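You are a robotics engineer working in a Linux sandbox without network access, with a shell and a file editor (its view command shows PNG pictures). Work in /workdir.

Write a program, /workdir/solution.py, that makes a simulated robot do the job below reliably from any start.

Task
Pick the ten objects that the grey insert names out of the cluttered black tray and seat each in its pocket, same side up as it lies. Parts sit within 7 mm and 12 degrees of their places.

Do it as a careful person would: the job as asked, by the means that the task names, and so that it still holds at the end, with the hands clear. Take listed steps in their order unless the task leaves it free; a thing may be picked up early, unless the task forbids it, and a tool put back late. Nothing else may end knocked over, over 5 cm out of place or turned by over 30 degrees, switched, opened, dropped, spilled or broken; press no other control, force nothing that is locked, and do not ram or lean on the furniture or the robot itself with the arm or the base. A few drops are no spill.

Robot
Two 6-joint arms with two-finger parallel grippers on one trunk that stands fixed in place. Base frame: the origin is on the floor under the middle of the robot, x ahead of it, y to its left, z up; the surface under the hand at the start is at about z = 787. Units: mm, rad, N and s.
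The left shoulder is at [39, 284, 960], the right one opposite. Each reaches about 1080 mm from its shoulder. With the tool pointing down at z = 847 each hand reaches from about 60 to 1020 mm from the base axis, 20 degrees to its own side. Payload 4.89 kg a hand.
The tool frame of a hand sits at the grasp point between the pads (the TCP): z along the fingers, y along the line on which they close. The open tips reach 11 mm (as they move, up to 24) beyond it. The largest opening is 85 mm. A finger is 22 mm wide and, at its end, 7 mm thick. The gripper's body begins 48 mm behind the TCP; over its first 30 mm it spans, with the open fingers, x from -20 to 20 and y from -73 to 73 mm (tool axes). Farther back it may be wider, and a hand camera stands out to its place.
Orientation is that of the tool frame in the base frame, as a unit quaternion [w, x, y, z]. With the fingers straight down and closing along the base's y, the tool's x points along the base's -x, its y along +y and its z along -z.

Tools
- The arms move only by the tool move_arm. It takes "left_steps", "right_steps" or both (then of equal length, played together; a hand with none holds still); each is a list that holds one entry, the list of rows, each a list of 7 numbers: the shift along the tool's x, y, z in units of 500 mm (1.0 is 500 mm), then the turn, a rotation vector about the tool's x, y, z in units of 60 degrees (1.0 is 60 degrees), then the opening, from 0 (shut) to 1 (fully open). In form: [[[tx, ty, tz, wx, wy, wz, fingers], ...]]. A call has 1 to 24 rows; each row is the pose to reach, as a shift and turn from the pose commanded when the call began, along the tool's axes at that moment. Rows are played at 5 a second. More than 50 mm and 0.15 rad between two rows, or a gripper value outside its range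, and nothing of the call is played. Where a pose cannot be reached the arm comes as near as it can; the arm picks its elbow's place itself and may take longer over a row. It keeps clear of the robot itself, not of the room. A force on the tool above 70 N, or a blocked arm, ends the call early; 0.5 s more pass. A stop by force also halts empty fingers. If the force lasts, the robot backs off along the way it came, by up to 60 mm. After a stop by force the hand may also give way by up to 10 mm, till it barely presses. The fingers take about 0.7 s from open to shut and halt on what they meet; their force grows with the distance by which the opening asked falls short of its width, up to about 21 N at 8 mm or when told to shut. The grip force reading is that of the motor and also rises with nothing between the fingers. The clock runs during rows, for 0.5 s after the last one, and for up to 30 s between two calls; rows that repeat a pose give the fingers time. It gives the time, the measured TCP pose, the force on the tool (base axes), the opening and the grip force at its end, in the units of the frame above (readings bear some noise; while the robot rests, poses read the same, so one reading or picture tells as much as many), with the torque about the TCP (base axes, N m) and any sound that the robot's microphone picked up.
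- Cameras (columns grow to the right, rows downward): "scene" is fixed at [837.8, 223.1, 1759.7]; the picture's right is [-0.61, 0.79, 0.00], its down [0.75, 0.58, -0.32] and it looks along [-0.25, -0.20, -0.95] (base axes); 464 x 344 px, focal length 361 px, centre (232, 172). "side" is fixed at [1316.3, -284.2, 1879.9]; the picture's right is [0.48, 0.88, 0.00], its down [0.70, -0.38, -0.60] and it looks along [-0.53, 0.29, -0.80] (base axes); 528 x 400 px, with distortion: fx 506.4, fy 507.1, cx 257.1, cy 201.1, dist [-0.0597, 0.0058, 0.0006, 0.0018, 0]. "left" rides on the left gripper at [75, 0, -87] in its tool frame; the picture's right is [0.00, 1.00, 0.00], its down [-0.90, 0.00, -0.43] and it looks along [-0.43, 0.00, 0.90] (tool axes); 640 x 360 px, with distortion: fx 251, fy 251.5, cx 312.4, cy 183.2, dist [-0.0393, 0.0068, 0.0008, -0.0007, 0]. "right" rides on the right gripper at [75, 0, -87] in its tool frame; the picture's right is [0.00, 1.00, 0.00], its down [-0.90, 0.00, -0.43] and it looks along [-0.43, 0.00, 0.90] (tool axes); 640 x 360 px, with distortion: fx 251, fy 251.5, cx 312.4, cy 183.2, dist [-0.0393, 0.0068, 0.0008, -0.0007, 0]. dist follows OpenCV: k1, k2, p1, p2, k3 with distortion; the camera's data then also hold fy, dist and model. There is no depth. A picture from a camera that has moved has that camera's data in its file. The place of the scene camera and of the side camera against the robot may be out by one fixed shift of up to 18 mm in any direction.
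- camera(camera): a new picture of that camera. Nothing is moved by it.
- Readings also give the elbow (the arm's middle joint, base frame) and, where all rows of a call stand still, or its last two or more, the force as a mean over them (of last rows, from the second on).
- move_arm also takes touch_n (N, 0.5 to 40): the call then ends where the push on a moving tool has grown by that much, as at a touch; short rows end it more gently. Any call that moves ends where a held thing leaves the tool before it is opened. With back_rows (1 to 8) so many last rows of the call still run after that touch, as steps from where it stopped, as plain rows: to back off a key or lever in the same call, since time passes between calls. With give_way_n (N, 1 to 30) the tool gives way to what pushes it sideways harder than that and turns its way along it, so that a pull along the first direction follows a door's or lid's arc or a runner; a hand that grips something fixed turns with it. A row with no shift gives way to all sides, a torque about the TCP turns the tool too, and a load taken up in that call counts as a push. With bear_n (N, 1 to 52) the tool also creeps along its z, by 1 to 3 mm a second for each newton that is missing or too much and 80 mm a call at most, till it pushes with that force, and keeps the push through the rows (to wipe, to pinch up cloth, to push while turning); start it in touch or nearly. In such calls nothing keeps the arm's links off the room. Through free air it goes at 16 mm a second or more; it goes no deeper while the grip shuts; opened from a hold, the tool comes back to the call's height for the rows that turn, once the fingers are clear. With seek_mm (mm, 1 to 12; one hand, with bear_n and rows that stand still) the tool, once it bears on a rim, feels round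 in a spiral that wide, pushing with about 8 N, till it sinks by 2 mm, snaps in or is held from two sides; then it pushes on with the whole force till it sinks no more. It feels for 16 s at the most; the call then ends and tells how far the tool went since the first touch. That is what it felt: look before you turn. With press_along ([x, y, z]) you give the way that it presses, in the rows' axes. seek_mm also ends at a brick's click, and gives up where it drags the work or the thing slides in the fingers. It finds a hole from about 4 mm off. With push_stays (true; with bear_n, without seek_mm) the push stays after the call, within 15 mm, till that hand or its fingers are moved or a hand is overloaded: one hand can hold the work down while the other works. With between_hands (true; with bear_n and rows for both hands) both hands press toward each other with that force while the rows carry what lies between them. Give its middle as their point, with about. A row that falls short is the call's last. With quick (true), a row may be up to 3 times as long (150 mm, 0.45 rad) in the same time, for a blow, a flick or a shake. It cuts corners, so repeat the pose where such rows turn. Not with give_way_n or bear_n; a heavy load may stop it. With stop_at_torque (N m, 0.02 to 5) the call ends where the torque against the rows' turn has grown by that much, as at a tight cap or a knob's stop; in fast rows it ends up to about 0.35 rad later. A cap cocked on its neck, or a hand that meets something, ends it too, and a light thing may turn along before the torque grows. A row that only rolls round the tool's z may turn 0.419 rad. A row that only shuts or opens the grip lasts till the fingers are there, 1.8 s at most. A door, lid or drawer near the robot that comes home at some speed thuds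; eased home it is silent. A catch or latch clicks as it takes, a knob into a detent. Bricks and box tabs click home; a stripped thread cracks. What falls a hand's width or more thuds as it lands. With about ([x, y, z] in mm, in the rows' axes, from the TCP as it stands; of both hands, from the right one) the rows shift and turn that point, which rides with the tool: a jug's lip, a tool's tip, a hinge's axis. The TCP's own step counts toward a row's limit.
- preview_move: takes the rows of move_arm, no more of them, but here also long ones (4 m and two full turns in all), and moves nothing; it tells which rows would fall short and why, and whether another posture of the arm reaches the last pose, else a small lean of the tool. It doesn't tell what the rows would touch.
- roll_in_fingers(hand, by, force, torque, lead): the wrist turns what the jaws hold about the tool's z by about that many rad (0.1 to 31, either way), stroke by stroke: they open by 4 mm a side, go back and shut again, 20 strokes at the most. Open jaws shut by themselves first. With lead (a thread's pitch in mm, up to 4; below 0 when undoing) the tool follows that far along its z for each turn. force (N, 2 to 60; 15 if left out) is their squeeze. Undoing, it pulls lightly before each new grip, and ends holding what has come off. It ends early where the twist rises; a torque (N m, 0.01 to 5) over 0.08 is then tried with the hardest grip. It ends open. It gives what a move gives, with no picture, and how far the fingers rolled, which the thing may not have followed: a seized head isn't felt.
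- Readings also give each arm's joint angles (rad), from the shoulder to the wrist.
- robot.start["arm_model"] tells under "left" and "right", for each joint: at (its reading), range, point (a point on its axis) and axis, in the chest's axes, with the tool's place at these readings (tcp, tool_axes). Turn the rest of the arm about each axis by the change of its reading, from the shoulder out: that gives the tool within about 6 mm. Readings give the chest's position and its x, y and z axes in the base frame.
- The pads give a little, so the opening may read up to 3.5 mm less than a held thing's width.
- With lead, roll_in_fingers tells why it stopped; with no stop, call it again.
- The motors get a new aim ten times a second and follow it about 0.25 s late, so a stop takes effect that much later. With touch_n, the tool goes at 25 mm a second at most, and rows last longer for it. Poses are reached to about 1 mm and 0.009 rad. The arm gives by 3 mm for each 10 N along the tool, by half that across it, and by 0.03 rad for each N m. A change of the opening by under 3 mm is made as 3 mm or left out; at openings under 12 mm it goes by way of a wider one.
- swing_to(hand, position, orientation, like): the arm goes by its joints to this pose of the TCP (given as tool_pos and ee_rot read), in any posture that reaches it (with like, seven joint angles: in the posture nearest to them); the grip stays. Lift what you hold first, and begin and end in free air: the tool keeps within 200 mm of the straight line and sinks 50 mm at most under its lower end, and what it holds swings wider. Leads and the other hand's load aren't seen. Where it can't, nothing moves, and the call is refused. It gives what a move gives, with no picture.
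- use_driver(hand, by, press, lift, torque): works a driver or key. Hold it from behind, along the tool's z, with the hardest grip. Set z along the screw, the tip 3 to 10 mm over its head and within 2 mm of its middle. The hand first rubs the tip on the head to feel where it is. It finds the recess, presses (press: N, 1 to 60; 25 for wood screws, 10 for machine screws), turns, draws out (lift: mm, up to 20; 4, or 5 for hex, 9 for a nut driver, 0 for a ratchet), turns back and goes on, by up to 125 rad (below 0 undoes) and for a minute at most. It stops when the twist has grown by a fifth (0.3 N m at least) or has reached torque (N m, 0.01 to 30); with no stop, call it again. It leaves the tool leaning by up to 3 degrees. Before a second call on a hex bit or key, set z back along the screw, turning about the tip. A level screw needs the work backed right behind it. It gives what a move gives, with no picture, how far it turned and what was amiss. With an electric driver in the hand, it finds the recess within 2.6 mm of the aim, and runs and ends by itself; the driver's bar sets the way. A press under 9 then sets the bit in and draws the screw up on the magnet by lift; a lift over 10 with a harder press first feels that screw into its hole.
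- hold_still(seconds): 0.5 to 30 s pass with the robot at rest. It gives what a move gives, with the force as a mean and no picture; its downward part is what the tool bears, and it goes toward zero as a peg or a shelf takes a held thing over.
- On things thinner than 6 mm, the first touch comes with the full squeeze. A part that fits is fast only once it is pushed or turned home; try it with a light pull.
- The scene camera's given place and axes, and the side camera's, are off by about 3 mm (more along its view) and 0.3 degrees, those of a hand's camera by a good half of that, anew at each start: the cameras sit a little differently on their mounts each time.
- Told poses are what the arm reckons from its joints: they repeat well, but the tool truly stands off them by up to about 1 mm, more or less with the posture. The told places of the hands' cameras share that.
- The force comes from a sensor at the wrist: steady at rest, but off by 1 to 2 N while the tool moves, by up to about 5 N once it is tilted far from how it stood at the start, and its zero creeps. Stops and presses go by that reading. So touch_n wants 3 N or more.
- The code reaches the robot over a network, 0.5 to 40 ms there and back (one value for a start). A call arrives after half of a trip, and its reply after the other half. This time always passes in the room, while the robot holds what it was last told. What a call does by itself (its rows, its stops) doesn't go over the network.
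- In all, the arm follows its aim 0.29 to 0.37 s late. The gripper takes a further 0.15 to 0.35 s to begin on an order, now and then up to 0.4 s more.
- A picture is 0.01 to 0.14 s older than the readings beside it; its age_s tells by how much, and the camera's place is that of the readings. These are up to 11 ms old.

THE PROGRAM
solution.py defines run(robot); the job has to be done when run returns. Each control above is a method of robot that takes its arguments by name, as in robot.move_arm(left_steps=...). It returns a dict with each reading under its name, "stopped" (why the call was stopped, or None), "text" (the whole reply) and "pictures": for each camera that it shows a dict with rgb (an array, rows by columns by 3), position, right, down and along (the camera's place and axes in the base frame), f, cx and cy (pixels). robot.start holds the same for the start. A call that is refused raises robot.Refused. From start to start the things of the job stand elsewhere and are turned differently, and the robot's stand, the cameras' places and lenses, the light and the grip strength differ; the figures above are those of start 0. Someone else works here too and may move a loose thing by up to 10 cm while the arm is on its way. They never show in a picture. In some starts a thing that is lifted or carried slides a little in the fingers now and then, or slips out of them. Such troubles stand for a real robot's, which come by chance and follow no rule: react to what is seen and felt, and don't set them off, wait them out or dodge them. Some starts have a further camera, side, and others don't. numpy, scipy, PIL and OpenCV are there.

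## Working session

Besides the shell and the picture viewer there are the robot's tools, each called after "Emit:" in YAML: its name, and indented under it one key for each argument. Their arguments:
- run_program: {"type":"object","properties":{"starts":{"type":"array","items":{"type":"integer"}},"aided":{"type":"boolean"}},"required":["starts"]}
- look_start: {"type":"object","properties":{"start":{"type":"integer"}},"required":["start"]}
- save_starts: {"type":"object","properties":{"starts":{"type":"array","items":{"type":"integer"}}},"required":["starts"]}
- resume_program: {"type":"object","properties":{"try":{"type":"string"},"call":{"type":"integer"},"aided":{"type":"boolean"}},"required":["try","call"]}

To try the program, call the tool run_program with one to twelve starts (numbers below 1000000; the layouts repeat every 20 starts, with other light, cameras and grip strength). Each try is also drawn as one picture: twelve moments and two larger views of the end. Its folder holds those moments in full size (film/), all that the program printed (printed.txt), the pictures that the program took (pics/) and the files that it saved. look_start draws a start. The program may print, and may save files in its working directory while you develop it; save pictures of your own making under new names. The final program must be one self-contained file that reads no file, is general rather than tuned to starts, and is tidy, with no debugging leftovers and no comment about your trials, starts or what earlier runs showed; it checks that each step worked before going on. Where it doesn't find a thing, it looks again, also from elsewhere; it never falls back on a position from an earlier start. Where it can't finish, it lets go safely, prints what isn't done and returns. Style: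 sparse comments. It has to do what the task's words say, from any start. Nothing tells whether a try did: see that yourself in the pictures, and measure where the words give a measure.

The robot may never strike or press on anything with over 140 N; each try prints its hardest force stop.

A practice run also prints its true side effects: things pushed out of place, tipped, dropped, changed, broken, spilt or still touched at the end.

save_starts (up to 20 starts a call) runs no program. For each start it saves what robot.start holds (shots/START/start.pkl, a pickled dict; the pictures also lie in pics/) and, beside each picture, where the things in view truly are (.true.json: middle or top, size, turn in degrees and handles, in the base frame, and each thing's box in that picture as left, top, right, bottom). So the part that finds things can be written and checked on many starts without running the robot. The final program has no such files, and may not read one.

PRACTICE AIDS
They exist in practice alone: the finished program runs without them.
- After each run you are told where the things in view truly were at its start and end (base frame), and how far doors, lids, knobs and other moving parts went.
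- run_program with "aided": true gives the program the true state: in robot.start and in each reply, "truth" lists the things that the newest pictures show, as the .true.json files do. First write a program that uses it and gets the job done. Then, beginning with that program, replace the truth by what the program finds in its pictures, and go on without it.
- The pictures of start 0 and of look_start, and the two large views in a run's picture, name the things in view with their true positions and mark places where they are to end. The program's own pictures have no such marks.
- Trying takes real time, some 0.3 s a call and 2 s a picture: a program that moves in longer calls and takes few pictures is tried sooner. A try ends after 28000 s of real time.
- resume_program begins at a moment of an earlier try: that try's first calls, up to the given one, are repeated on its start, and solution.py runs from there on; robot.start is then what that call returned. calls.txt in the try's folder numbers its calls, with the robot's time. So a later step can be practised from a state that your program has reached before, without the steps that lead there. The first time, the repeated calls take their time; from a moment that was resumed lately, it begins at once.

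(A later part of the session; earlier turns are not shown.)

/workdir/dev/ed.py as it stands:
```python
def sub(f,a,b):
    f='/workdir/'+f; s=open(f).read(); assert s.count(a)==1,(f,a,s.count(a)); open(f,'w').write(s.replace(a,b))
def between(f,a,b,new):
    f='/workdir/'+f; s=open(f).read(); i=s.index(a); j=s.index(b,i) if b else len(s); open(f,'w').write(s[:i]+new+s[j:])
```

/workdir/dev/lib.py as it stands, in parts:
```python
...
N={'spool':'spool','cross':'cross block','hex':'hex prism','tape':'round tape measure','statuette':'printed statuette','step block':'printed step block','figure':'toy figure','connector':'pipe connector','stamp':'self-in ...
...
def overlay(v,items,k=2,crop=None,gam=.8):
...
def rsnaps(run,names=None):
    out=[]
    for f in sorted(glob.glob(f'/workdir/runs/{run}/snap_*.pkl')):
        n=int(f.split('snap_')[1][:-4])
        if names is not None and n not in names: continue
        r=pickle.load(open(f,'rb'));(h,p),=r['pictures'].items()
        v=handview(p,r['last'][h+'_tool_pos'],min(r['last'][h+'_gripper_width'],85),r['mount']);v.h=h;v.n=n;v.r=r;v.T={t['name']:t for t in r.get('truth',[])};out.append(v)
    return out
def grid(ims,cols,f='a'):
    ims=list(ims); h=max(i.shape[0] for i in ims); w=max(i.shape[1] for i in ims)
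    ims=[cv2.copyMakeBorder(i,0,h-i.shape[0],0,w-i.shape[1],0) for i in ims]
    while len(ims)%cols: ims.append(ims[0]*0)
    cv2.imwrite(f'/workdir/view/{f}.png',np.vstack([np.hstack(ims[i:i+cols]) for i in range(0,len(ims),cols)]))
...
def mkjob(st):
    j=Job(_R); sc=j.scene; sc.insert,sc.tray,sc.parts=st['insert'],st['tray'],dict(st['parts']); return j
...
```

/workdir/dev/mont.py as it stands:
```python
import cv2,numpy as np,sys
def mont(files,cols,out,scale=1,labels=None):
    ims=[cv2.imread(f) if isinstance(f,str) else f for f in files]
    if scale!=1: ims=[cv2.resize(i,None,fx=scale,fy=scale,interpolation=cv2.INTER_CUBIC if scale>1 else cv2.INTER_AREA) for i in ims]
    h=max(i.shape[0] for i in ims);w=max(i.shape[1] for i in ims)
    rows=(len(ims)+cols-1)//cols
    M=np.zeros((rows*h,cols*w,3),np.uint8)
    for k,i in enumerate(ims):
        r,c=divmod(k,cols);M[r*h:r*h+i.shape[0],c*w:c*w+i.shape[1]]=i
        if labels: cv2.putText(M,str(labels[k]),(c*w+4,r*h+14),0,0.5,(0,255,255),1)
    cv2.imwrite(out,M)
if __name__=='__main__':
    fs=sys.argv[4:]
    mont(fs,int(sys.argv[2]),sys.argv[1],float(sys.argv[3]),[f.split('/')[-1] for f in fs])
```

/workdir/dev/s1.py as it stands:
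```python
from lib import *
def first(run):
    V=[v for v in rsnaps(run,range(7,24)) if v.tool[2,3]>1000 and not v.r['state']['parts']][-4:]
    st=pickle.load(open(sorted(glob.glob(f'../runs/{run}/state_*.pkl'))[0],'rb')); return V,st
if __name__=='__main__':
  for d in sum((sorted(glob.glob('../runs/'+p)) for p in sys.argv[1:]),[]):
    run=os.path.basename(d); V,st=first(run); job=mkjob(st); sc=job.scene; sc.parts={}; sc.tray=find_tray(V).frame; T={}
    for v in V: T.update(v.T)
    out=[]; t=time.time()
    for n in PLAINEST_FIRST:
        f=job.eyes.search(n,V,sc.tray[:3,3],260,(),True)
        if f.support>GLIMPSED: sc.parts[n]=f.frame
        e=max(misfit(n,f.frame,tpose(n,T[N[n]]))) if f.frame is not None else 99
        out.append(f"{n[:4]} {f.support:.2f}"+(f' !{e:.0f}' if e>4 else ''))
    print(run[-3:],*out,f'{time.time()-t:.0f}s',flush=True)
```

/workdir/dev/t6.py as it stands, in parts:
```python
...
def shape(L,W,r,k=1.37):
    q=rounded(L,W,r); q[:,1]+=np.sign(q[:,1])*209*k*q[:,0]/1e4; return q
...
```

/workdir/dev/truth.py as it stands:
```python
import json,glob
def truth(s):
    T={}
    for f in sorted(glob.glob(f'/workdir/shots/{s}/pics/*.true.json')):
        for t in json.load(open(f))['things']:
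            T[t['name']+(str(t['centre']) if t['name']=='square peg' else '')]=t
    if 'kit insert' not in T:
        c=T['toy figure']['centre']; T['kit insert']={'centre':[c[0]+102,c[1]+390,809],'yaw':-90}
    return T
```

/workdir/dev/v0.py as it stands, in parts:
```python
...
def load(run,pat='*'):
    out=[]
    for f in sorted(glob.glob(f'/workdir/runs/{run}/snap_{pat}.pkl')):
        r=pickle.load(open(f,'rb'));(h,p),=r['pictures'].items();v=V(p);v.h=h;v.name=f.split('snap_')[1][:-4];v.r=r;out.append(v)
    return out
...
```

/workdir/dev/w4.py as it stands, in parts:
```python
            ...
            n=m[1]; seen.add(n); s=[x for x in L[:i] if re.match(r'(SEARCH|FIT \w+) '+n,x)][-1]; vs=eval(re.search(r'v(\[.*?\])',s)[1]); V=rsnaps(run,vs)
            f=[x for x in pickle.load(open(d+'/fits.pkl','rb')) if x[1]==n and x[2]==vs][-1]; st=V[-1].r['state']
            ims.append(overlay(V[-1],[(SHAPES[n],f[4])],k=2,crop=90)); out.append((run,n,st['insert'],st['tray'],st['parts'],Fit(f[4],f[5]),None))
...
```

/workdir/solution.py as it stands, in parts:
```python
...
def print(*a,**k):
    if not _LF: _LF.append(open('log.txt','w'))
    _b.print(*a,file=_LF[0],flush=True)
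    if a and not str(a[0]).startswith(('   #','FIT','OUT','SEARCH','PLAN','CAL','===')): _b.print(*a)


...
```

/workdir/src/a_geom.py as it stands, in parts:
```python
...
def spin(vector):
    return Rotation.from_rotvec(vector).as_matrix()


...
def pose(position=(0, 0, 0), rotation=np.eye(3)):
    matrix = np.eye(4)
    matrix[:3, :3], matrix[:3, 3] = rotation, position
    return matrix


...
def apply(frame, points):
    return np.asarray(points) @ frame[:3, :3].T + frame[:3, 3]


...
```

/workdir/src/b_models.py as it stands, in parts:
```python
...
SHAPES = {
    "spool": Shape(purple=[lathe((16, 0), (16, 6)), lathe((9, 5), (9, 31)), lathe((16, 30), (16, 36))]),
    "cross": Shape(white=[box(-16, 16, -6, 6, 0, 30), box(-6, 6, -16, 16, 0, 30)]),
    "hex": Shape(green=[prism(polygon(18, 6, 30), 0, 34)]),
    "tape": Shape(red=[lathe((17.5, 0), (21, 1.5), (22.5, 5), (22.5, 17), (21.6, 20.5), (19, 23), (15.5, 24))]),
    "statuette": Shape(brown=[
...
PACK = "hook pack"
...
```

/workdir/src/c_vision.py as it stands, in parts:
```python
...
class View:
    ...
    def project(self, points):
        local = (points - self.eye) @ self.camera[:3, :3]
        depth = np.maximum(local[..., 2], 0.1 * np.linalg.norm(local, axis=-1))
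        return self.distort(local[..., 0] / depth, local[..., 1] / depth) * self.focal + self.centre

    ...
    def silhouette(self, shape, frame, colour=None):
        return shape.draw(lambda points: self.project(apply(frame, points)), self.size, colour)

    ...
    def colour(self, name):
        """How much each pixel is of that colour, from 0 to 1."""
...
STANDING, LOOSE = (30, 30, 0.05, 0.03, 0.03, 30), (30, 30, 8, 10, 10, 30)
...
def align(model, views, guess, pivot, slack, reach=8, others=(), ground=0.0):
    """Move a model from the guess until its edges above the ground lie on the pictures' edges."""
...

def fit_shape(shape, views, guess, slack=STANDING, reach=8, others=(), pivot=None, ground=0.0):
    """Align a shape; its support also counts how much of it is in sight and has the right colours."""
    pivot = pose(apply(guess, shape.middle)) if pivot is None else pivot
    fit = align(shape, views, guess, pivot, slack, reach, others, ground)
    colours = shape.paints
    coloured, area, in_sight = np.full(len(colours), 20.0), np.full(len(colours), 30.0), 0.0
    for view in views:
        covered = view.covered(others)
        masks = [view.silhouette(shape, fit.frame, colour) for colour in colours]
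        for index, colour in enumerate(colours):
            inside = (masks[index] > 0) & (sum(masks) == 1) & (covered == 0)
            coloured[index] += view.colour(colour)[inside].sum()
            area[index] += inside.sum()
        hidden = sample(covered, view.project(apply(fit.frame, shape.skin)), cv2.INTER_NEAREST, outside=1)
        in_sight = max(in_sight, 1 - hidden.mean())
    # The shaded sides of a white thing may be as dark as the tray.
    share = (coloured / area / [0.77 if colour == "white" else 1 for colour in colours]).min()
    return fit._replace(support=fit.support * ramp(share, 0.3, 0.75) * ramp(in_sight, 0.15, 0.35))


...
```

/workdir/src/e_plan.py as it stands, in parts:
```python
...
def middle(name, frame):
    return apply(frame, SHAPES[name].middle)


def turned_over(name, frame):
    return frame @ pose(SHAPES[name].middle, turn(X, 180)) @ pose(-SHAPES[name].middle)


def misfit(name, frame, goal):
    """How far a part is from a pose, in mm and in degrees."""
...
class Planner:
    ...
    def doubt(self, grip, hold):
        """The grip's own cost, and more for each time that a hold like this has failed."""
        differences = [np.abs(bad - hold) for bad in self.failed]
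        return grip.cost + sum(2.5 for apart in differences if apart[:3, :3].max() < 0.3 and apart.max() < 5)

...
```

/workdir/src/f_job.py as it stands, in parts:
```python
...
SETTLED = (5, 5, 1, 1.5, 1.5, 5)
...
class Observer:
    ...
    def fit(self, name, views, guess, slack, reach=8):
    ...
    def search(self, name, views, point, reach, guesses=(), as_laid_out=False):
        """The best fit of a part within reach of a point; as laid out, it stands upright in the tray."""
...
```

```bash
cd /workdir/dev && for s in 1002 1003 1005; do echo == $s; grep -v "^   #\|^OUT" ../runs/025_start$s/log.txt | grep -i "stamp\|mark" | grep -v in_hand | cut -c1-190 | head -32; done
```

```text
== 1002
SEARCH stamp v[8, 10, 15, 17] s0.84 [ 763.3 -252.1  803.    -0.     0.    -0.7] 0.7s TRUE [761.0, -251.0, 821.0] yaw 89.0 tilt 92 z [802.0, 840.0]
=== stamp call 28 real 105s
PLAN stamp cost 3.6 right grip(7, 0, 29) tilt 0 yaw -1 op 68 side [0. 0. 0.] goal [495.8   0.  787.    0.    0.    0. ]
FIT approach stamp v[33] s0.90 at [ 767.3 -251.8  821. ] [-0.   0.  -0.8] d[-0.2  0.4  0.   0.  -0.  -0.1] TRUE [761.0, -251.0, 821.0] yaw 89.0 tilt 92 z [802.0, 840.0]
stamp: stopped in row 16 (right hand): the held thing left the tool; the commanded pose is now the measured one
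SEARCH stamp v[41, 43] s0.86 [525.1 -79.5 787.   -0.    0.   -1.3] 1.2s TRUE [523.0, -80.0, 805.0] yaw 88.0 tilt 92 z [786.0, 824.0]
SEARCH stamp v[41, 43, 45, 47] s0.87 [525.1 -79.8 787.    0.    0.   -1.2] 0.6s TRUE [523.0, -80.0, 805.0] yaw 88.0 tilt 92 z [786.0, 824.0]
PLAN stamp cost 0.7 left grip(7, 0, 28) tilt 16 yaw -1 op 75 side [0. 0. 0.] goal [922.  171.6 806.   -0.   -0.   -0. ]
FIT approach stamp v[50] s0.91 at [529.2 -79.6 805. ] [ 0.   0.  -1.5] d[-0.2  0.3 -0.   0.  -0.  -0.3] TRUE [523.0, -80.0, 805.0] yaw 88.0 tilt 92 z [786.0, 824.0]
FIT check stamp v[59] s0.91 at [926.6 171.3 823. ] [-0.1  0.   0.1] d[ 0.7 -0.3 -1.1 -0.1  0.   0.1] TRUE [920.0, 172.0, 824.0] yaw 90.0 tilt 92 z [805.0, 843.0]
FIT mark die v62 up -1 0.34
FIT mark die v62 up 1 0.58
=== stamp SEATED
=== stamp call 62 real 195s
PLAN stamp cost 15.8 left grip(7, 0, 7) tilt 16 yaw 0 op 75 side [0. 0. 0.] goal [ 497.     0.   822.3 -179.9    0.     6.2]
FIT approach stamp v[67] s0.81 at [926.8 171.8 823. ] [179.9   0.3  -0. ] d[ 0.2  0.5 -0.   0.   0.   0.1] TRUE [920.0, 172.0, 824.0] yaw 90.0 tilt 92 z [805.0, 843.0]
FIT check stamp v[76] s0.92 at [499.2   0.7 803.2] [179.9   0.1  -3. ] d[-1.4  0.7 -1.  -0.1 -2.   0.1] TRUE [493.0, 1.0, 805.0] yaw 90.0 tilt 92 z [786.0, 824.0]
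PLAN stamp cost 13.2 left grip(7, 0, 7) tilt 50 yaw 0 op 75 side [0. 0. 0.] goal [520.  -82.  821.5  69.3 -69.3  69.3]
FIT approach stamp v[80] s0.92 at [499.2   0.7 803.2] [179.9   0.2  -3. ] d[ 0.  -0.   0.  -0.   0.   0.1] TRUE [493.0, 1.0, 805.0] yaw 90.0 tilt 92 z [786.0, 824.0]
FIT check stamp v[90] s0.79 at [ 520.2 -101.5  825.9] [ 69.3 -69.   69.8] d[ 0.1 -1.5  0.  -0.3 -0.1  0.3] TRUE [520.0, -101.0, 820.0] yaw 0.0 tilt 0 z [787.0, 853.0]
PLAN stamp cost 6.4 right grip(7, 0, 28) tilt 42 yaw 90 op 75 side [0. 0. 0.] goal [495.8   0.  787.    0.    0.    0. ]
FIT approach stamp v[96] s0.32 at [ 520.9 -100.   825.9] [ 70.2 -68.4  70.7] d[ 0.3  1.5 -0.  -0.   0.   1.3] TRUE [520.0, -101.0, 820.0] yaw 0.0 tilt 0 z [787.0, 853.0]
SEARCH stamp v[99, 101] s0.17 [ 512.7 -103.6  814.9   78.8   63.5  115.2] 5.2s TRUE [520.0, -101.0, 820.0] yaw 0.0 tilt 0 z [787.0, 853.0]
stamp: it is not where it seemed to be
SEARCH stamp v[103, 105] s0.14 [ 508.6 -115.3  829.9  -77.8   21.8    9.5] 7.0s TRUE [520.0, -101.0, 820.0] yaw 0.0 tilt 0 z [787.0, 853.0]
SEARCH stamp v[107, 109, 112, 114] s0.05 [1027.8 -214.5  803.     0.    -0.  -100.5] 1.6s TRUE [520.0, -101.0, 820.0] yaw 0.0 tilt 0 z [787.0, 853.0]
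SEARCH stamp v[117, 119, 121, 123, 126, 128] s0.28 [ 511.8 -107.9  818.2   71.4   71.8  115.1] 26.5s TRUE [520.0, -101.0, 820.0] yaw 0.0 tilt 0 z [787.0, 853.0]
stamp: it was not found
=== stamp NOT SEATED
FLIPPED stamp  TRUE [520.0, -101.0, 820.0] yaw 0.0 tilt 0 z [787.0, 853.0]
=== stamp call 128 real 412s
SEARCH stamp v[130, 132] s0.13 [ 520.3 -132.8  781.1   39.5   48.    84.2] 5.6s TRUE [520.0, -101.0, 820.0] yaw 0.0 tilt 0 z [787.0, 853.0]
== 1003
SEARCH stamp v[8, 10, 15, 17] s0.85 [ 562.9 -351.3  803.     0.     0.    -1.2] 0.8s TRUE [561.0, -351.0, 821.0] yaw 89.0 tilt 92 z [802.0, 840.0]
=== stamp call 29 real 111s
PLAN stamp cost 1.8 right grip(7, 0, 29) tilt 0 yaw -1 op 68 side [0. 0. 0.] goal [721.6  70.5 806.1  -0.    0.   -0.2]
FIT approach stamp v[31] s0.89 at [ 567.3 -351.7  821. ] [ 0.  0. -1.] d[ 0.1 -0.3  0.  -0.   0.   0.2] TRUE [561.0, -351.0, 821.0] yaw 89.0 tilt 92 z [802.0, 840.0]
FIT check stamp v[40] s0.94 at [725.9  71.2 823.1] [-0.2 -1.1 -0.4] d[ 0.2 -0.3 -1.1 -0.2 -1.1 -0.1] TRUE [719.0, 72.0, 824.0] yaw 90.0 tilt 92 z [805.0, 843.0]
=== stamp SEATED
=== stamp call 40 real 143s
PLAN stamp cost 15.0 right grip(7, 0, 7) tilt 0 yaw -0 op 75 side [0. 0. 0.] goal [337.4  -1.5 822.3 172.8  46.3  -6. ]
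FIT approach stamp v[44] s0.91 at [726.1  71.  823.1] [179.8  -0.6   1.7] d[ 0.3 -0.2 -0.   0.  -0.   0. ] TRUE [719.0, 72.0, 824.0] yaw 90.0 tilt 92 z [805.0, 843.0]
FIT check stamp v[53] s0.92 at [340.6  -0.1 803.3] [173.7  45.9  -1.4] d[-0.3 -0.5 -1.   1.5 -2.7 -0.4] TRUE [335.0, -3.0, 805.0] yaw 120.0 tilt 92 z [786.0, 824.0]
PLAN stamp cost 12.5 right grip(7, 0, 7) tilt 50 yaw 30 op 75 side [0. 0. 0.] goal [371.   59.4 821.5 -90.7 -52.4 -90.7]
FIT approach stamp v[57] s0.93 at [340.3  -0.1 803.3] [173.6  46.4  -1.4] d[-0.3  0.   0.  -0.   0.   0.3] TRUE [335.0, -3.0, 805.0] yaw 120.0 tilt 92 z [786.0, 824.0]
FIT check stamp v[66] s0.82 at [380.3  73.7 825.8] [-91.9 -52.7 -90.5] d[ 0.1 -1.3  0.4 -0.9  0.4 -0.4] TRUE [380.0, 74.0, 820.0] yaw 150.0 tilt 0 z [787.0, 853.0]
PLAN stamp cost 6.4 right grip(7, 0, 28) tilt 50 yaw 60 op 75 side [0. 0. 0.] goal [337.9 -21.3 787.    0.    0.  -60. ]
FIT approach stamp v[70] s0.00 at [380.1  73.7 825.8] [-91.7 -52.8 -90.3] d[-0.1  0.   0.   0.  -0.   0.2] TRUE [380.0, 74.0, 820.0] yaw 150.0 tilt 0 z [787.0, 853.0]
SEARCH stamp v[72, 74] s0.21 [372.6 300.6 818.9  32.9 113.8  92.6] 7.6s TRUE [380.0, 74.0, 820.0] yaw 150.0 tilt 0 z [787.0, 853.0]
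stamp: it is not where it seemed to be
SEARCH stamp v[76, 78] s0.25 [ 332.8  292.   823.2 -100.2   -5.1   13.5] 7.4s TRUE [380.0, 74.0, 820.0] yaw 150.0 tilt 0 z [787.0, 853.0]
SEARCH stamp v[80, 82, 85, 87] s0.05 [ 844.8 -289.2  803.     0.    -0.   169.9] 1.6s TRUE [380.0, 74.0, 820.0] yaw 150.0 tilt 0 z [787.0, 853.0]
SEARCH stamp v[90, 92, 94, 96, 99, 101] s0.24 [ 334.8  324.2  816.4 -108.7   46.4  -86. ] 25.7s TRUE [380.0, 74.0, 820.0] yaw 150.0 tilt 0 z [787.0, 853.0]
stamp: it was not found
=== stamp NOT SEATED
FLIPPED stamp  TRUE [380.0, 74.0, 820.0] yaw 150.0 tilt 0 z [787.0, 853.0]
=== stamp call 101 real 351s
SEARCH stamp v[103, 105] s0.20 [323.3 296.9 829.7  66.9  44.4  48.9] 8.7s TRUE [380.0, 74.0, 820.0] yaw 150.0 tilt 0 z [787.0, 853.0]
SEARCH stamp v[108, 110, 113, 115] s0.05 [ 844.5 -289.   803.     0.    -0.   168.9] 2.2s TRUE [380.0, 74.0, 820.0] yaw 150.0 tilt 0 z [787.0, 853.0]
SEARCH stamp v[118, 120, 122, 124, 127, 129] s0.26 [ 335.   324.6  815.9 -109.3   47.6  -86. ] 23.7s TRUE [380.0, 74.0, 820.0] yaw 150.0 tilt 0 z [787.0, 853.0]
stamp: it was not found
=== stamp NOT SEATED
BACK stamp  TRUE [380.0, 74.0, 820.0] yaw 150.0 tilt 0 z [787.0, 853.0]
Not seated: stamp
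== 1005
SEARCH stamp v[8, 10, 15, 17] s0.79 [ 770.9 -155.4  803.    -0.     0.     0.5] 0.8s TRUE [769.0, -155.0, 821.0] yaw 90.0 tilt 92 z [802.0, 840.0]
=== stamp call 28 real 87s
PLAN stamp cost 3.2 left grip(7, 0, 29) tilt 16 yaw 1 op 68 side [0. 0. 0.] goal [923.8 272.9 806.1  -0.    0.    0.3]
FIT approach stamp v[30] s0.89 at [ 776.1 -155.7  821. ] [ 0.   0.  -0.1] d[ 0.9 -0.3  0.   0.   0.  -0.6] TRUE [769.0, -155.0, 821.0] yaw 90.0 tilt 92 z [802.0, 840.0]
FIT check stamp v[39] s0.93 at [928.8 271.6 823.5] [-0.  -0.  -0.1] d[ 1.  -0.4 -0.7 -0.  -0.  -0.5] TRUE [921.0, 272.0, 824.0] yaw 90.0 tilt 92 z [805.0, 843.0]
=== stamp SEATED
=== stamp call 39 real 119s
PLAN stamp cost 15.1 left grip(7, 0, 7) tilt 8 yaw -0 op 75 side [0. 0. 0.] goal [ 497.     0.   822.3 -179.9    0.     6.2]
FIT approach stamp v[43] s0.91 at [928.4 271.4 823.5] [180.   0.   0.] d[-0.5 -0.2 -0.   0.   0.   0.2] TRUE [921.0, 272.0, 824.0] yaw 90.0 tilt 92 z [805.0, 843.0]
FIT check stamp v[52] s0.92 at [500.1   0.4 803.5] [179.9   0.2  -2.3] d[-0.7  0.5 -0.8 -0.1 -2.5  0.1] TRUE [493.0, 1.0, 805.0] yaw 90.0 tilt 92 z [786.0, 824.0]
PLAN stamp cost 12.8 right grip(7, 0, 7) tilt 50 yaw 0 op 75 side [0. 0. 0.] goal [ 520.  -118.   821.5  -69.3  -69.3  -69.3]
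FIT approach stamp v[57] s0.94 at [497.9   1.  803.5] [179.9   0.8  -2.3] d[-2.2  0.5 -0.  -0.  -0.   0.3] TRUE [493.0, 1.0, 805.0] yaw 90.0 tilt 92 z [786.0, 824.0]
FIT check stamp v[67] s0.71 at [ 520.5 -100.4  825. ] [-69.6 -70.  -68.9] d[ 0.5 -0.4 -0.5 -0.7 -0.1  0.2] TRUE [521.0, -101.0, 820.0] yaw 180.0 tilt 0 z [787.0, 853.0]
PLAN stamp cost 5.9 left grip(7, 0, 28) tilt 42 yaw -90 op 75 side [0. 0. 0.] goal [495.8   0.  787.    0.    0.    0. ]
FIT approach stamp v[73] s0.62 at [ 521.5 -103.3  825. ] [-69.6 -70.  -68.9] d[ 1.  -2.9  0.  -0.  -0.   0. ] TRUE [521.0, -101.0, 820.0] yaw 180.0 tilt 0 z [787.0, 853.0]
FIT check stamp v[83] s0.91 at [501.1   0.3 804.2] [-0.1  1.4 -0.1] d[ 0.6  0.3 -0.6 -0.1  1.4 -0.1] TRUE [494.0, 0.0, 805.0] yaw -90.0 tilt 92 z [786.0, 824.0]
PLAN stamp cost 0.3 left grip(7, 0, 28) tilt 8 yaw -0 op 75 side [0. 0. 0.] goal [923.6 272.  806.1   0.    0.    0.3]
FIT approach stamp v[85] s0.90 at [501.8  -0.5 804.2] [-0.1  1.4  0.2] d[ 0.7 -0.9 -0.  -0.  -0.   0.3] TRUE [494.0, 0.0, 805.0] yaw -90.0 tilt 92 z [786.0, 824.0]
FIT check stamp v[94] s0.92 at [929.3 271.9 823.6] [ 0.2 -0.3  1.1] d[ 0.9 -0.1 -0.6  0.1 -0.3  0.4] TRUE [922.0, 272.0, 824.0] yaw -89.0 tilt 92 z [805.0, 843.0]
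=== stamp SEATED
FLIPPED stamp  TRUE [922.0, 272.0, 824.0] yaw -89.0 tilt 92 z [805.0, 843.0]
=== stamp call 94 real 269s
FIT mark die v97 up -1 0.71
FIT mark die v97 up 1 0.38
PLAN stamp cost 15.1 left grip(7, 0, 7) tilt 8 yaw 1 op 75 side [0. 0. 0.] goal [ 497.     0.   822.3 -179.9    0.     6.2]
FIT approach stamp v[102] s0.92 at [928.8 272.3 823.6] [-179.8   -1.8   -0.4] d[-0.4  0.4 -0.  -0.  -0.   0.1] TRUE [922.0, 272.0, 824.0] yaw -89.0 tilt 92 z [805.0, 843.0]
FIT check stamp v[111] s0.92 at [499.8   0.2 803.4] [-180.     0.3    2.8] d[-0.9  0.2 -0.8  0.  -2.2 -0.2] TRUE [493.0, 1.0, 805.0] yaw -90.0 tilt 92 z [786.0, 824.0]
PLAN stamp cost 12.8 right grip(7, 0, 7) tilt 50 yaw -0 op 75 side [0. 0. 0.] goal [ 520.  -118.   821.5  -69.3  -69.3  -69.3]
FIT approach stamp v[116] s0.92 at [497.5   0.8 803.4] [-180.    -0.1    2.8] d[-2.3  0.7 -0.   0.  -0.   0.3] TRUE [493.0, 1.0, 805.0] yaw -90.0 tilt 92 z [786.0, 824.0]
FIT check stamp v[126] s0.72 at [ 520.1 -101.4  825. ] [-70.  -69.9 -69.1] d[ 0.1 -1.5 -0.5 -0.9 -0.1 -0.1] TRUE [521.0, -102.0, 820.0] yaw 0.0 tilt 0 z [787.0, 853.0]
PLAN stamp cost 5.9 left grip(7, 0, 28) tilt 42 yaw -90 op 75 side [0. 0. 0.] goal [495.8   0.  787.    0.    0.    0. ]
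FIT approach stamp v[132] s0.62 at [ 521.  -104.2  825. ] [-70.  -69.9 -69. ] d[ 0.9 -2.8  0.  -0.  -0.   0. ] TRUE [521.0, -102.0, 820.0] yaw 0.0 tilt 0 z [787.0, 853.0]
```

```bash
cd /workdir/dev && cat > v9.py <<'E'
from lib import *
ims=[]
for run,ns,k in (('025_start1002',[90,96,99,101],96),('025_start1003',[66,70,72,74],70),('024_start1012',[65,68,70,104],None)):
    V=rsnaps(run,ns)
    F=[v for v in V if v.n==k][0].r['state']['parts']['stamp'] if k else pose([355.5,-92.2,830.],spin(np.radians([-69.3,69.3,69.3])))
    for v in V:
        a=overlay(v,[(SHAPES['stamp'],F)],k=2,crop=70); 
        c=np.clip(v.project(apply(F,SHAPES['stamp'].middle)).astype(int),70,np.array(v.size[::-1])-70)
        b=cv2.resize(v.rgb[c[1]-70:c[1]+70,c[0]-70:c[0]+70,::-1].astype(np.uint8),None,fx=2,fy=2,interpolation=cv2.INTER_CUBIC)
        ims.append(np.vstack([b,a]))
grid(ims,6)
E
python v9.py
```

```text
(no output)
```

View /workdir/view/a.png

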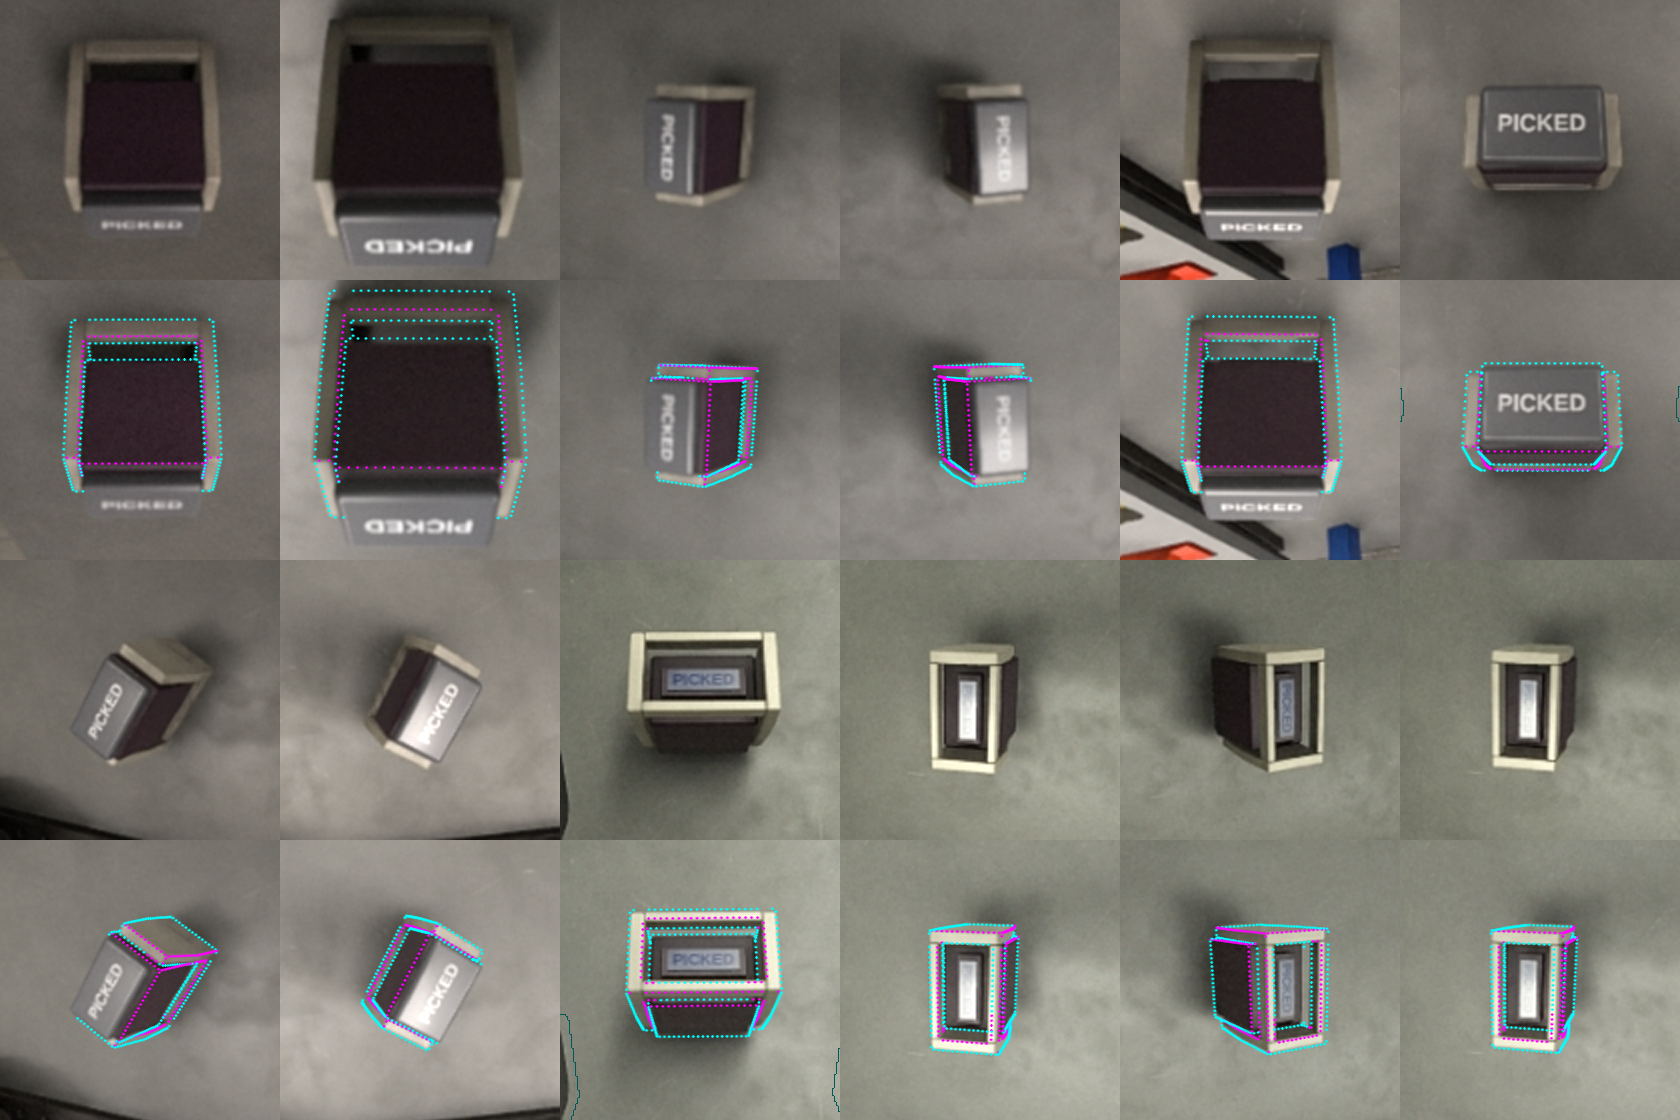

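```bash
cd /workdir/dev && cp ../src/c_vision.py /tmp/c_old.py && python - <<'E'
from ed import *
sub('src/c_vision.py','''        masks = [view.silhouette(shape, fit.frame, colour) for colour in colours]
''','''        masks = [view.silhouette(shape, fit.frame, colour) for colour in shape.colours]
''')
E
cat > r9.py <<'E'
from lib import *
src=open('/workdir/src_bak19/c_vision.py').read(); i=src.index('def fit_shape'); j=src.index('\n\n\n',i)
exec(src[i:j].replace('def fit_shape','def old_fit'))
for d in sum((sorted(glob.glob('../runs/'+p)) for p in sys.argv[1:]),[]):
    run=os.path.basename(d); L=pickle.load(open(d+'/fits.pkl','rb')); out=[]
    for who,n,vs,g,F,s in L:
        if n in('stamp',PACK) and who!='in_hand':
            V=rsnaps(run,vs); oth=[(SHAPES[m],f) for m,f in V[-1].r['state']['parts'].items() if m!=n]
            a=old_fit(SHAPES[n],V,F,SETTLED,4,oth).support; b=fit_shape(SHAPES[n],V,F,SETTLED,4,oth).support
            T=[v.T[N[n]] for v in V if N[n] in v.T]; e=np.linalg.norm(middle(n,F)[:2]-T[-1]['centre'][:2]) if T else -1
            out.append(f"{n[0]}{who[0]}{vs[-1]} {a:.2f}>{b:.2f}"+(f'!{e:.0f}' if e>12 else ''))
    print(run,*out,sep='  ',flush=True)
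E
timeout 550 python r9.py '025_start100[235]' '023_*' '020_start10[04]' 024_start1012
```

```text
025_start1002  hs17 0.71>0.71  ss17 0.77>0.77  sa33 0.90>0.90  ss43 0.86>0.86  ss47 0.87>0.87  sa50 0.91>0.91  sc59 0.90>0.90  sa67 0.78>0.78  sc76 0.92>0.92  sa80 0.92>0.92  sc90 0.80>0.86  sa96 0.37>0.70  ss101 0.18>0.05  ss105 0.14>0.11  hs114 0.75>0.75  ss114 0.02>0.07!520  ss128 0.29>0.05  ss132 0.13>0.13!30  hs142 0.76>0.76  ss142 0.09>0.11!494  ss156 0.29>0.06
025_start1003  hs17 0.79>0.79  ss17 0.65>0.74  sa31 0.90>0.90  sc40 0.85>0.85  sa44 0.91>0.91  sc53 0.93>0.93  sa57 0.93>0.93  sc66 0.83>0.90  sa70 0.00>0.52  ss74 0.21>0.15!243  ss78 0.25>0.14!241  hs87 0.76>0.76  ss87 0.05>0.02!586  ss101 0.23>0.05!250  ss105 0.20>0.20!222  hs115 0.77>0.77  ss115 0.05>0.02!586  ss129 0.27>0.07!250
025_start1005  hs17 0.64>0.64  ss17 0.74>0.74  sa30 0.90>0.90  sc39 0.93>0.93  sa43 0.91>0.91  sc52 0.92>0.92  sa57 0.94>0.94  sc67 0.71>0.86  sa73 0.63>0.88  sc83 0.91>0.91  sa85 0.92>0.92  sc94 0.90>0.90  sa102 0.91>0.91  sc111 0.93>0.93  sa116 0.93>0.93  sc126 0.72>0.87  sa132 0.64>0.88  sc142 0.91>0.91  sa144 0.86>0.86  sc153 0.88>0.88  sc165 0.88>0.88
023_start1000  hs17 0.80>0.80  ss17 0.63>0.73  sa74 0.90>0.90  sc83 0.85>0.85  ha108 0.78>0.78  hc121 1.00>1.00  hc128 1.00>1.00  sc187 0.87>0.87  hc187 0.85>0.85
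023_start1002  hs17 0.71>0.71  ss17 0.77>0.77  sa77 0.91>0.91  sc86 0.92>0.92  sa89 0.92>0.92  sc98 0.88>0.88  ha144 0.74>0.74  hc157 0.88>0.88  hc164 0.88>0.88  sc220 0.84>0.84  hc220 0.81>0.81
023_start1004  hs17 0.82>0.82  ss17 0.67>0.73  sa77 0.92>0.92  sc86 0.91>0.91  sa89 0.93>0.93  sc98 0.85>0.85  ha152 0.71>0.71  hc165 1.00>1.00  hc172 1.00>1.00  sc205 0.89>0.89  hc205 0.85>0.85  sc215 0.86>0.86  hc215 0.85>0.85  sc225 0.87>0.87  hc225 0.85>0.85
023_start1009  hs17 0.79>0.79  ss17 0.62>0.71  sa86 0.86>0.91  sc95 0.90>0.90  ha121 0.76>0.76  hc134 1.00>1.00  hc141 1.00>1.00  sc198 0.85>0.85  hc198 0.85>0.85
023_start1012  hs17 0.80>0.80  ss17 0.69>0.71  sa74 0.92>0.92  ss81 0.89>0.89  sa84 0.92>0.92  sc93 0.90>0.90  ha118 0.75>0.75  hc131 1.00>1.00  hc138 1.00>1.00  sc170 0.89>0.89  hc170 0.88>0.88
023_start1013  hs17 0.76>0.76  ss17 0.66>0.71  sa75 0.83>0.89  sc84 0.86>0.86  ha126 0.69>0.69  hs136 0.85>0.85  ha138 0.75>0.75  hc151 0.80>0.80  hc159 1.00>1.00  sc192 0.85>0.85  hc192 0.82>0.82
020_start100  hs17 0.81>0.81  ss17 0.62>0.75  sa30 0.89>0.89  sc39 0.91>0.91  ha64 0.74>0.74  hs75 0.79>0.79  hs80 0.80>0.80
020_start104  hs17 0.81>0.81  ss17 0.70>0.74  sa33 0.93>0.93  sc42 0.92>0.92  sa45 0.90>0.90  sc54 0.89>0.89  ha96 0.70>0.70  hs108 0.73>0.73  hs113 0.75>0.75
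024_start1012  hs17 0.81>0.81  ss17 0.73>0.75  sa30 0.92>0.92  sc39 0.85>0.85  sa43 0.91>0.91  sc52 0.92>0.92  sa56 0.93>0.93  sc65 0.03>0.04  ss70 0.28>0.00  ss74 0.31>0.04  ss78 0.26>0.30  hs88 0.78>0.78  ss88 0.06>0.01!536  ss102 0.64>0.80  ss106 0.19>0.01  ss110 0.28>0.00  hs120 0.80>0.80  ss120 0.06>0.02!537  ss134 0.64>0.80  ss138 0.16>0.15
```

```bash
cd /workdir/dev && cat > r10.py <<'E'
from lib import *
for run,ns,k in (('025_start1002',[99,101],96),('025_start1003',[72,74],70),('025_start1002',[117,119,121,123,126,128],96),('025_start1003',[90,92,94,96,99,101],70)):
    V=rsnaps(run,ns); F=rsnaps(run,[k])[0].r['state']['parts']['stamp']; job=mkjob(V[-1].r['state']); p=middle('stamp',F)
    for g in ([F],[]):
        f=job.eyes.search('stamp',V,p,220,g); print(run,ns,len(g),round(f.support,2),np.round(misfit('stamp',f.frame,F),1),np.round(misfit('stamp',turned_over('stamp',f.frame),F),1))
    a=align(SHAPES['stamp'],V,F,pose(p),STANDING); print('  edges only',round(a.support,2), 'fit',round(fit_shape(SHAPES['stamp'],V,F).support,2))
    for v in V[:2]:
        m=[v.silhouette(SHAPES['stamp'],F,c) for c in SHAPES['stamp'].colours]; ins=(m[1]>0)&(sum(m)==1)
        if ins.any(): print('   ',ins.sum(),v.colour('plum')[ins].mean().round(2),[np.median(c[ins]).round(2) for c in v.hsv],np.median(v.rgb[ins],0))
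E
timeout 550 python r10.py
```

```text
025_start1002 [99, 101] 1 0.16 [ 20.5 159.7] [20.5 20.6]
025_start1002 [99, 101] 0 0.16 [ 20.5 159.7] [20.5 20.6]
  edges only 0.61 fit 0.0
    80 0.44 [np.float32(285.39), np.float32(0.12), np.float32(53.33)] [52.  44.  40.5]
    99 0.04 [np.float32(23.45), np.float32(0.11), np.float32(34.68)] [36. 31. 28.]
025_start1003 [72, 74] 1 0.44 [  1.2 179.2] [1.2 1.3]
025_start1003 [72, 74] 0 0.44 [  1.2 179.2] [1.2 1.3]
  edges only 0.71 fit 0.39
    72 0.12 [np.float32(18.83), np.float32(0.11), np.float32(53.61)] [50.  43.  39.5]
    55 0.88 [np.float32(331.98), np.float32(0.16), np.float32(46.43)] [49. 39. 39.]
025_start1002 [117, 119, 121, 123, 126, 128] 1 0.73 [0.5 0.5] [  0.5 179.6]
025_start1002 [117, 119, 121, 123, 126, 128] 0 0.73 [0.5 0.5] [  0.5 179.6]
  edges only 0.73 fit 0.73
    36 0.0 [np.float32(303.72), np.float32(0.04), np.float32(75.69)] [70.5 65.  60.5]
025_start1003 [90, 92, 94, 96, 99, 101] 1 0.44 [  1.2 178.8] [1.2 1.5]
025_start1003 [90, 92, 94, 96, 99, 101] 0 0.44 [  1.2 178.8] [1.2 1.5]
  edges only 0.64 fit 0.46
    122 0.9 [np.float32(327.89), np.float32(0.21), np.float32(42.48)] [40. 29. 31.]
```

```bash
cd /workdir/dev && python - <<'E'
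from ed import *
sub('src/c_vision.py','''    coloured, area, in_sight = np.full(len(colours), 20.0), np.full(len(colours), 30.0), 0.0
''','''    # A colour that hardly shows gets the benefit of the doubt.
    coloured, area, in_sight = np.full(len(colours), 45.0), np.full(len(colours), 60.0), 0.0
''')
E
timeout 400 python s1.py '023_*' '025_start100[357]' '021_start10[0-3]'; for r in 020_start100 020_start104; do echo == $r; ls ../runs/$r/state_*; grep -v "^   #\|^OUT" ../runs/$r/log.txt | grep -i "pack" | cut -c1-200 | tail -12; tail -3 ../runs/$r/calls.txt; done; cat x6.py
```

```text
000 figu 0.77 hook 0.80 hex 0.81 spoo 0.89 step 0.83 stat 0.76 conn 0.88 tape 0.73 cros 0.86 stam 0.87 8s
002 figu 0.74 hook 0.70 hex 0.75 spoo 0.80 step 0.81 stat 0.67 conn 0.85 tape 0.61 cros 0.81 stam 0.85 6s
004 figu 0.79 hook 0.80 hex 0.84 spoo 0.82 step 0.81 stat 0.79 conn 0.87 tape 0.69 cros 0.82 stam 0.86 6s
009 figu 0.75 hook 0.79 hex 0.74 spoo 0.82 step 0.81 stat 0.77 conn 0.85 tape 0.68 cros 0.83 stam 0.84 6s
012 figu 0.78 hook 0.70 hex 0.78 spoo 0.85 step 0.86 stat 0.77 conn 0.81 tape 0.66 cros 0.75 stam 0.77 6s
013 figu 0.75 hook 0.76 hex 0.79 spoo 0.80 step 0.76 stat 0.76 conn 0.81 tape 0.58 cros 0.75 stam 0.77 5s
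003 figu 0.80 hook 0.79 hex 0.82 spoo 0.84 step 0.89 stat 0.80 conn 0.85 tape 0.62 cros 0.82 stam 0.85 6s
005 figu 0.60 hook 0.63 hex 0.53 spoo 0.55 step 0.75 stat 0.55 conn 0.80 tape 0.61 cros 0.60 stam 0.79 9s
007 figu 0.80 hook 0.79 hex 0.83 spoo 0.85 step 0.77 stat 0.79 conn 0.84 tape 0.66 cros 0.86 stam 0.85 6s
100 figu 0.77 hook 0.81 hex 0.83 spoo 0.83 step 0.88 stat 0.76 conn 0.86 tape 0.68 cros 0.79 stam 0.87 6s
101 figu 0.78 hook 0.79 hex 0.85 spoo 0.85 step 0.72 stat 0.80 conn 0.78 tape 0.69 cros 0.84 stam 0.77 7s
102 figu 0.79 hook 0.75 hex 0.86 spoo 0.84 step 0.85 stat 0.71 conn 0.88 tape 0.66 cros 0.80 stam 0.86 7s
103 figu 0.79 hook 0.82 hex 0.81 spoo 0.85 step 0.84 stat 0.80 conn 0.86 tape 0.71 cros 0.88 stam 0.87 5s
== 020_start100
../runs/020_start100/state_017.pkl
../runs/020_start100/state_028.pkl
../runs/020_start100/state_039.pkl
../runs/020_start100/state_050.pkl
../runs/020_start100/state_062.pkl
SEARCH hook pack v[8, 10, 15, 17] s0.81 [ 792.6 -155.9  803.    -0.     0.   -28.9] 0.5s TRUE [790.0, -156.0, 821.0] yaw -119.0 tilt 0 z [803.0, 838.0]
=== hook pack call 62 real 156s
PLAN hook pack cost 1.1 left grip[-57.5   1.5  35.1] tilt 45 yaw 61 op 36 side [-30.6  16.9   0. ] goal [830.9 410.1 806.3   0.    0.   -0. ]
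FIT approach hook pack v[64] s0.73 at [ 790.6 -156.6  821. ] [ -0.   -0.  -29.5] d[ 0.9 -0.7  0.  -0.  -0.  -0.6] TRUE [790.0, -156.0, 821.0] yaw -119.0 tilt 0 z [803.0, 838.0]
hook pack: DROP 4/18
SEARCH hook pack v[73, 75] s0.79 [692.7 -60.9 839.   36.8 176.2  -0. ] 2.6s TRUE [694.0, -62.0, 821.0] yaw -113.0 tilt 179 z [803.0, 840.0]
SEARCH hook pack v[73, 75, 78, 80] s0.72 [ 692.6  -60.1  839.   -36.5 -176.3    0. ] 6.2s TRUE [694.0, -62.0, 821.0] yaw -113.0 tilt 179 z [803.0, 840.0]
hook pack: there is no room to take it
=== hook pack NOT SEATED
78 172.2 s camera
79 174.6 s move_arm
80 174.7 s camera
== 020_start104
../runs/020_start104/state_017.pkl
../runs/020_start104/state_029.pkl
../runs/020_start104/state_054.pkl
../runs/020_start104/state_067.pkl
../runs/020_start104/state_094.pkl
SEARCH hook pack v[8, 10, 15, 17] s0.73 [ 843.  -306.8  803.     0.     0.   -28.9] 0.6s TRUE [840.0, -306.0, 821.0] yaw -119.0 tilt 0 z [803.0, 838.0]
=== hook pack call 94 real 262s
PLAN hook pack cost 1.2 left grip[-57.5   1.5  35.1] tilt 45 yaw -119 op 36 side [-30.7  16.9   0. ] goal [879.8 259.6 806.2   0.    0.   -0.2]
FIT approach hook pack v[96] s0.69 at [ 839.5 -306.1  821. ] [  0.   -0.  -28.9] d[-0.5  0.8  0.  -0.  -0.  -0.1] TRUE [840.0, -306.0, 821.0] yaw -119.0 tilt 0 z [803.0, 838.0]
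hook pack: DROP 5/18
SEARCH hook pack v[106, 108] s0.73 [ 761.4 -145.1  848.    24.3  170.3    0.5] 3.8s TRUE [767.0, -148.0, 830.0] yaw -106.0 tilt 171 z [803.0, 857.0]
SEARCH hook pack v[106, 108, 111, 113] s0.75 [ 762.3 -145.6  848.4   23.5  169.9    0.5] 5.5s TRUE [767.0, -148.0, 830.0] yaw -106.0 tilt 171 z [803.0, 857.0]
hook pack: there is no room to take it
=== hook pack NOT SEATED
111 256.2 s camera
112 258.7 s move_arm
113 258.7 s camera
_rng=np.random.default_rng(); _drops=[0]; _move=Arm.move; _ban=[False]
def move(self,*W,**k):
    f=_sys._getframe(1)
    if f.f_code.co_name=='hover' and len(W)>3 and f.f_locals['name']==PACK:
        _ban[0]=False
        if _drops[0]<2 and self.width<4 and f.f_locals['scene'].on_insert(f.f_locals['goal']):
            _drops[0]+=1; _ban[0]=False
            ps=[self.tool]
            for w in W: ps+=self.between(ps[-1],w,45)
            ps=ps[1:]; j=int(_rng.integers(3,6) if _drops[0]==1 else _rng.integers(0,max(1,min(len(ps)-1,19)))); o=inverse(self.tool)
            rows=[np.r_[s[:3,3]/500,rotvec(s)/np.radians(60),0 if i<j else min(1,(self.width+25)/85)].tolist() for i,s in enumerate(o@p for p in (ps+ps[-1:]*5)[:j+5])]
            self.link.move(**{self.side+'_steps':[rows]}); self.opening=min(self.width,85)
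            _move(self,shifted(self.tool,60*Z))
            raise Setback(f'DROP {j}/{len(ps)}')
    return _move(self,*W,**k)
Arm.move=move
_all=all_grips; _edge=int(_rng.integers(1,4))
def all_grips(n):
    g=_all(n)
    if n==PACK and _ban[0]: return [x if i//7==_edge else x._replace(cost=x.cost+5) for i,x in enumerate(g)]
    return g
def _CUSTOM(robot):
    j=Job(robot); j.eyes.find_furniture(); j.eyes.survey(); print('edge',_edge)
    for n in ORDER[:9]+(PACK,): j.seat(n)
    print(j.scene.is_seated(PACK))
```

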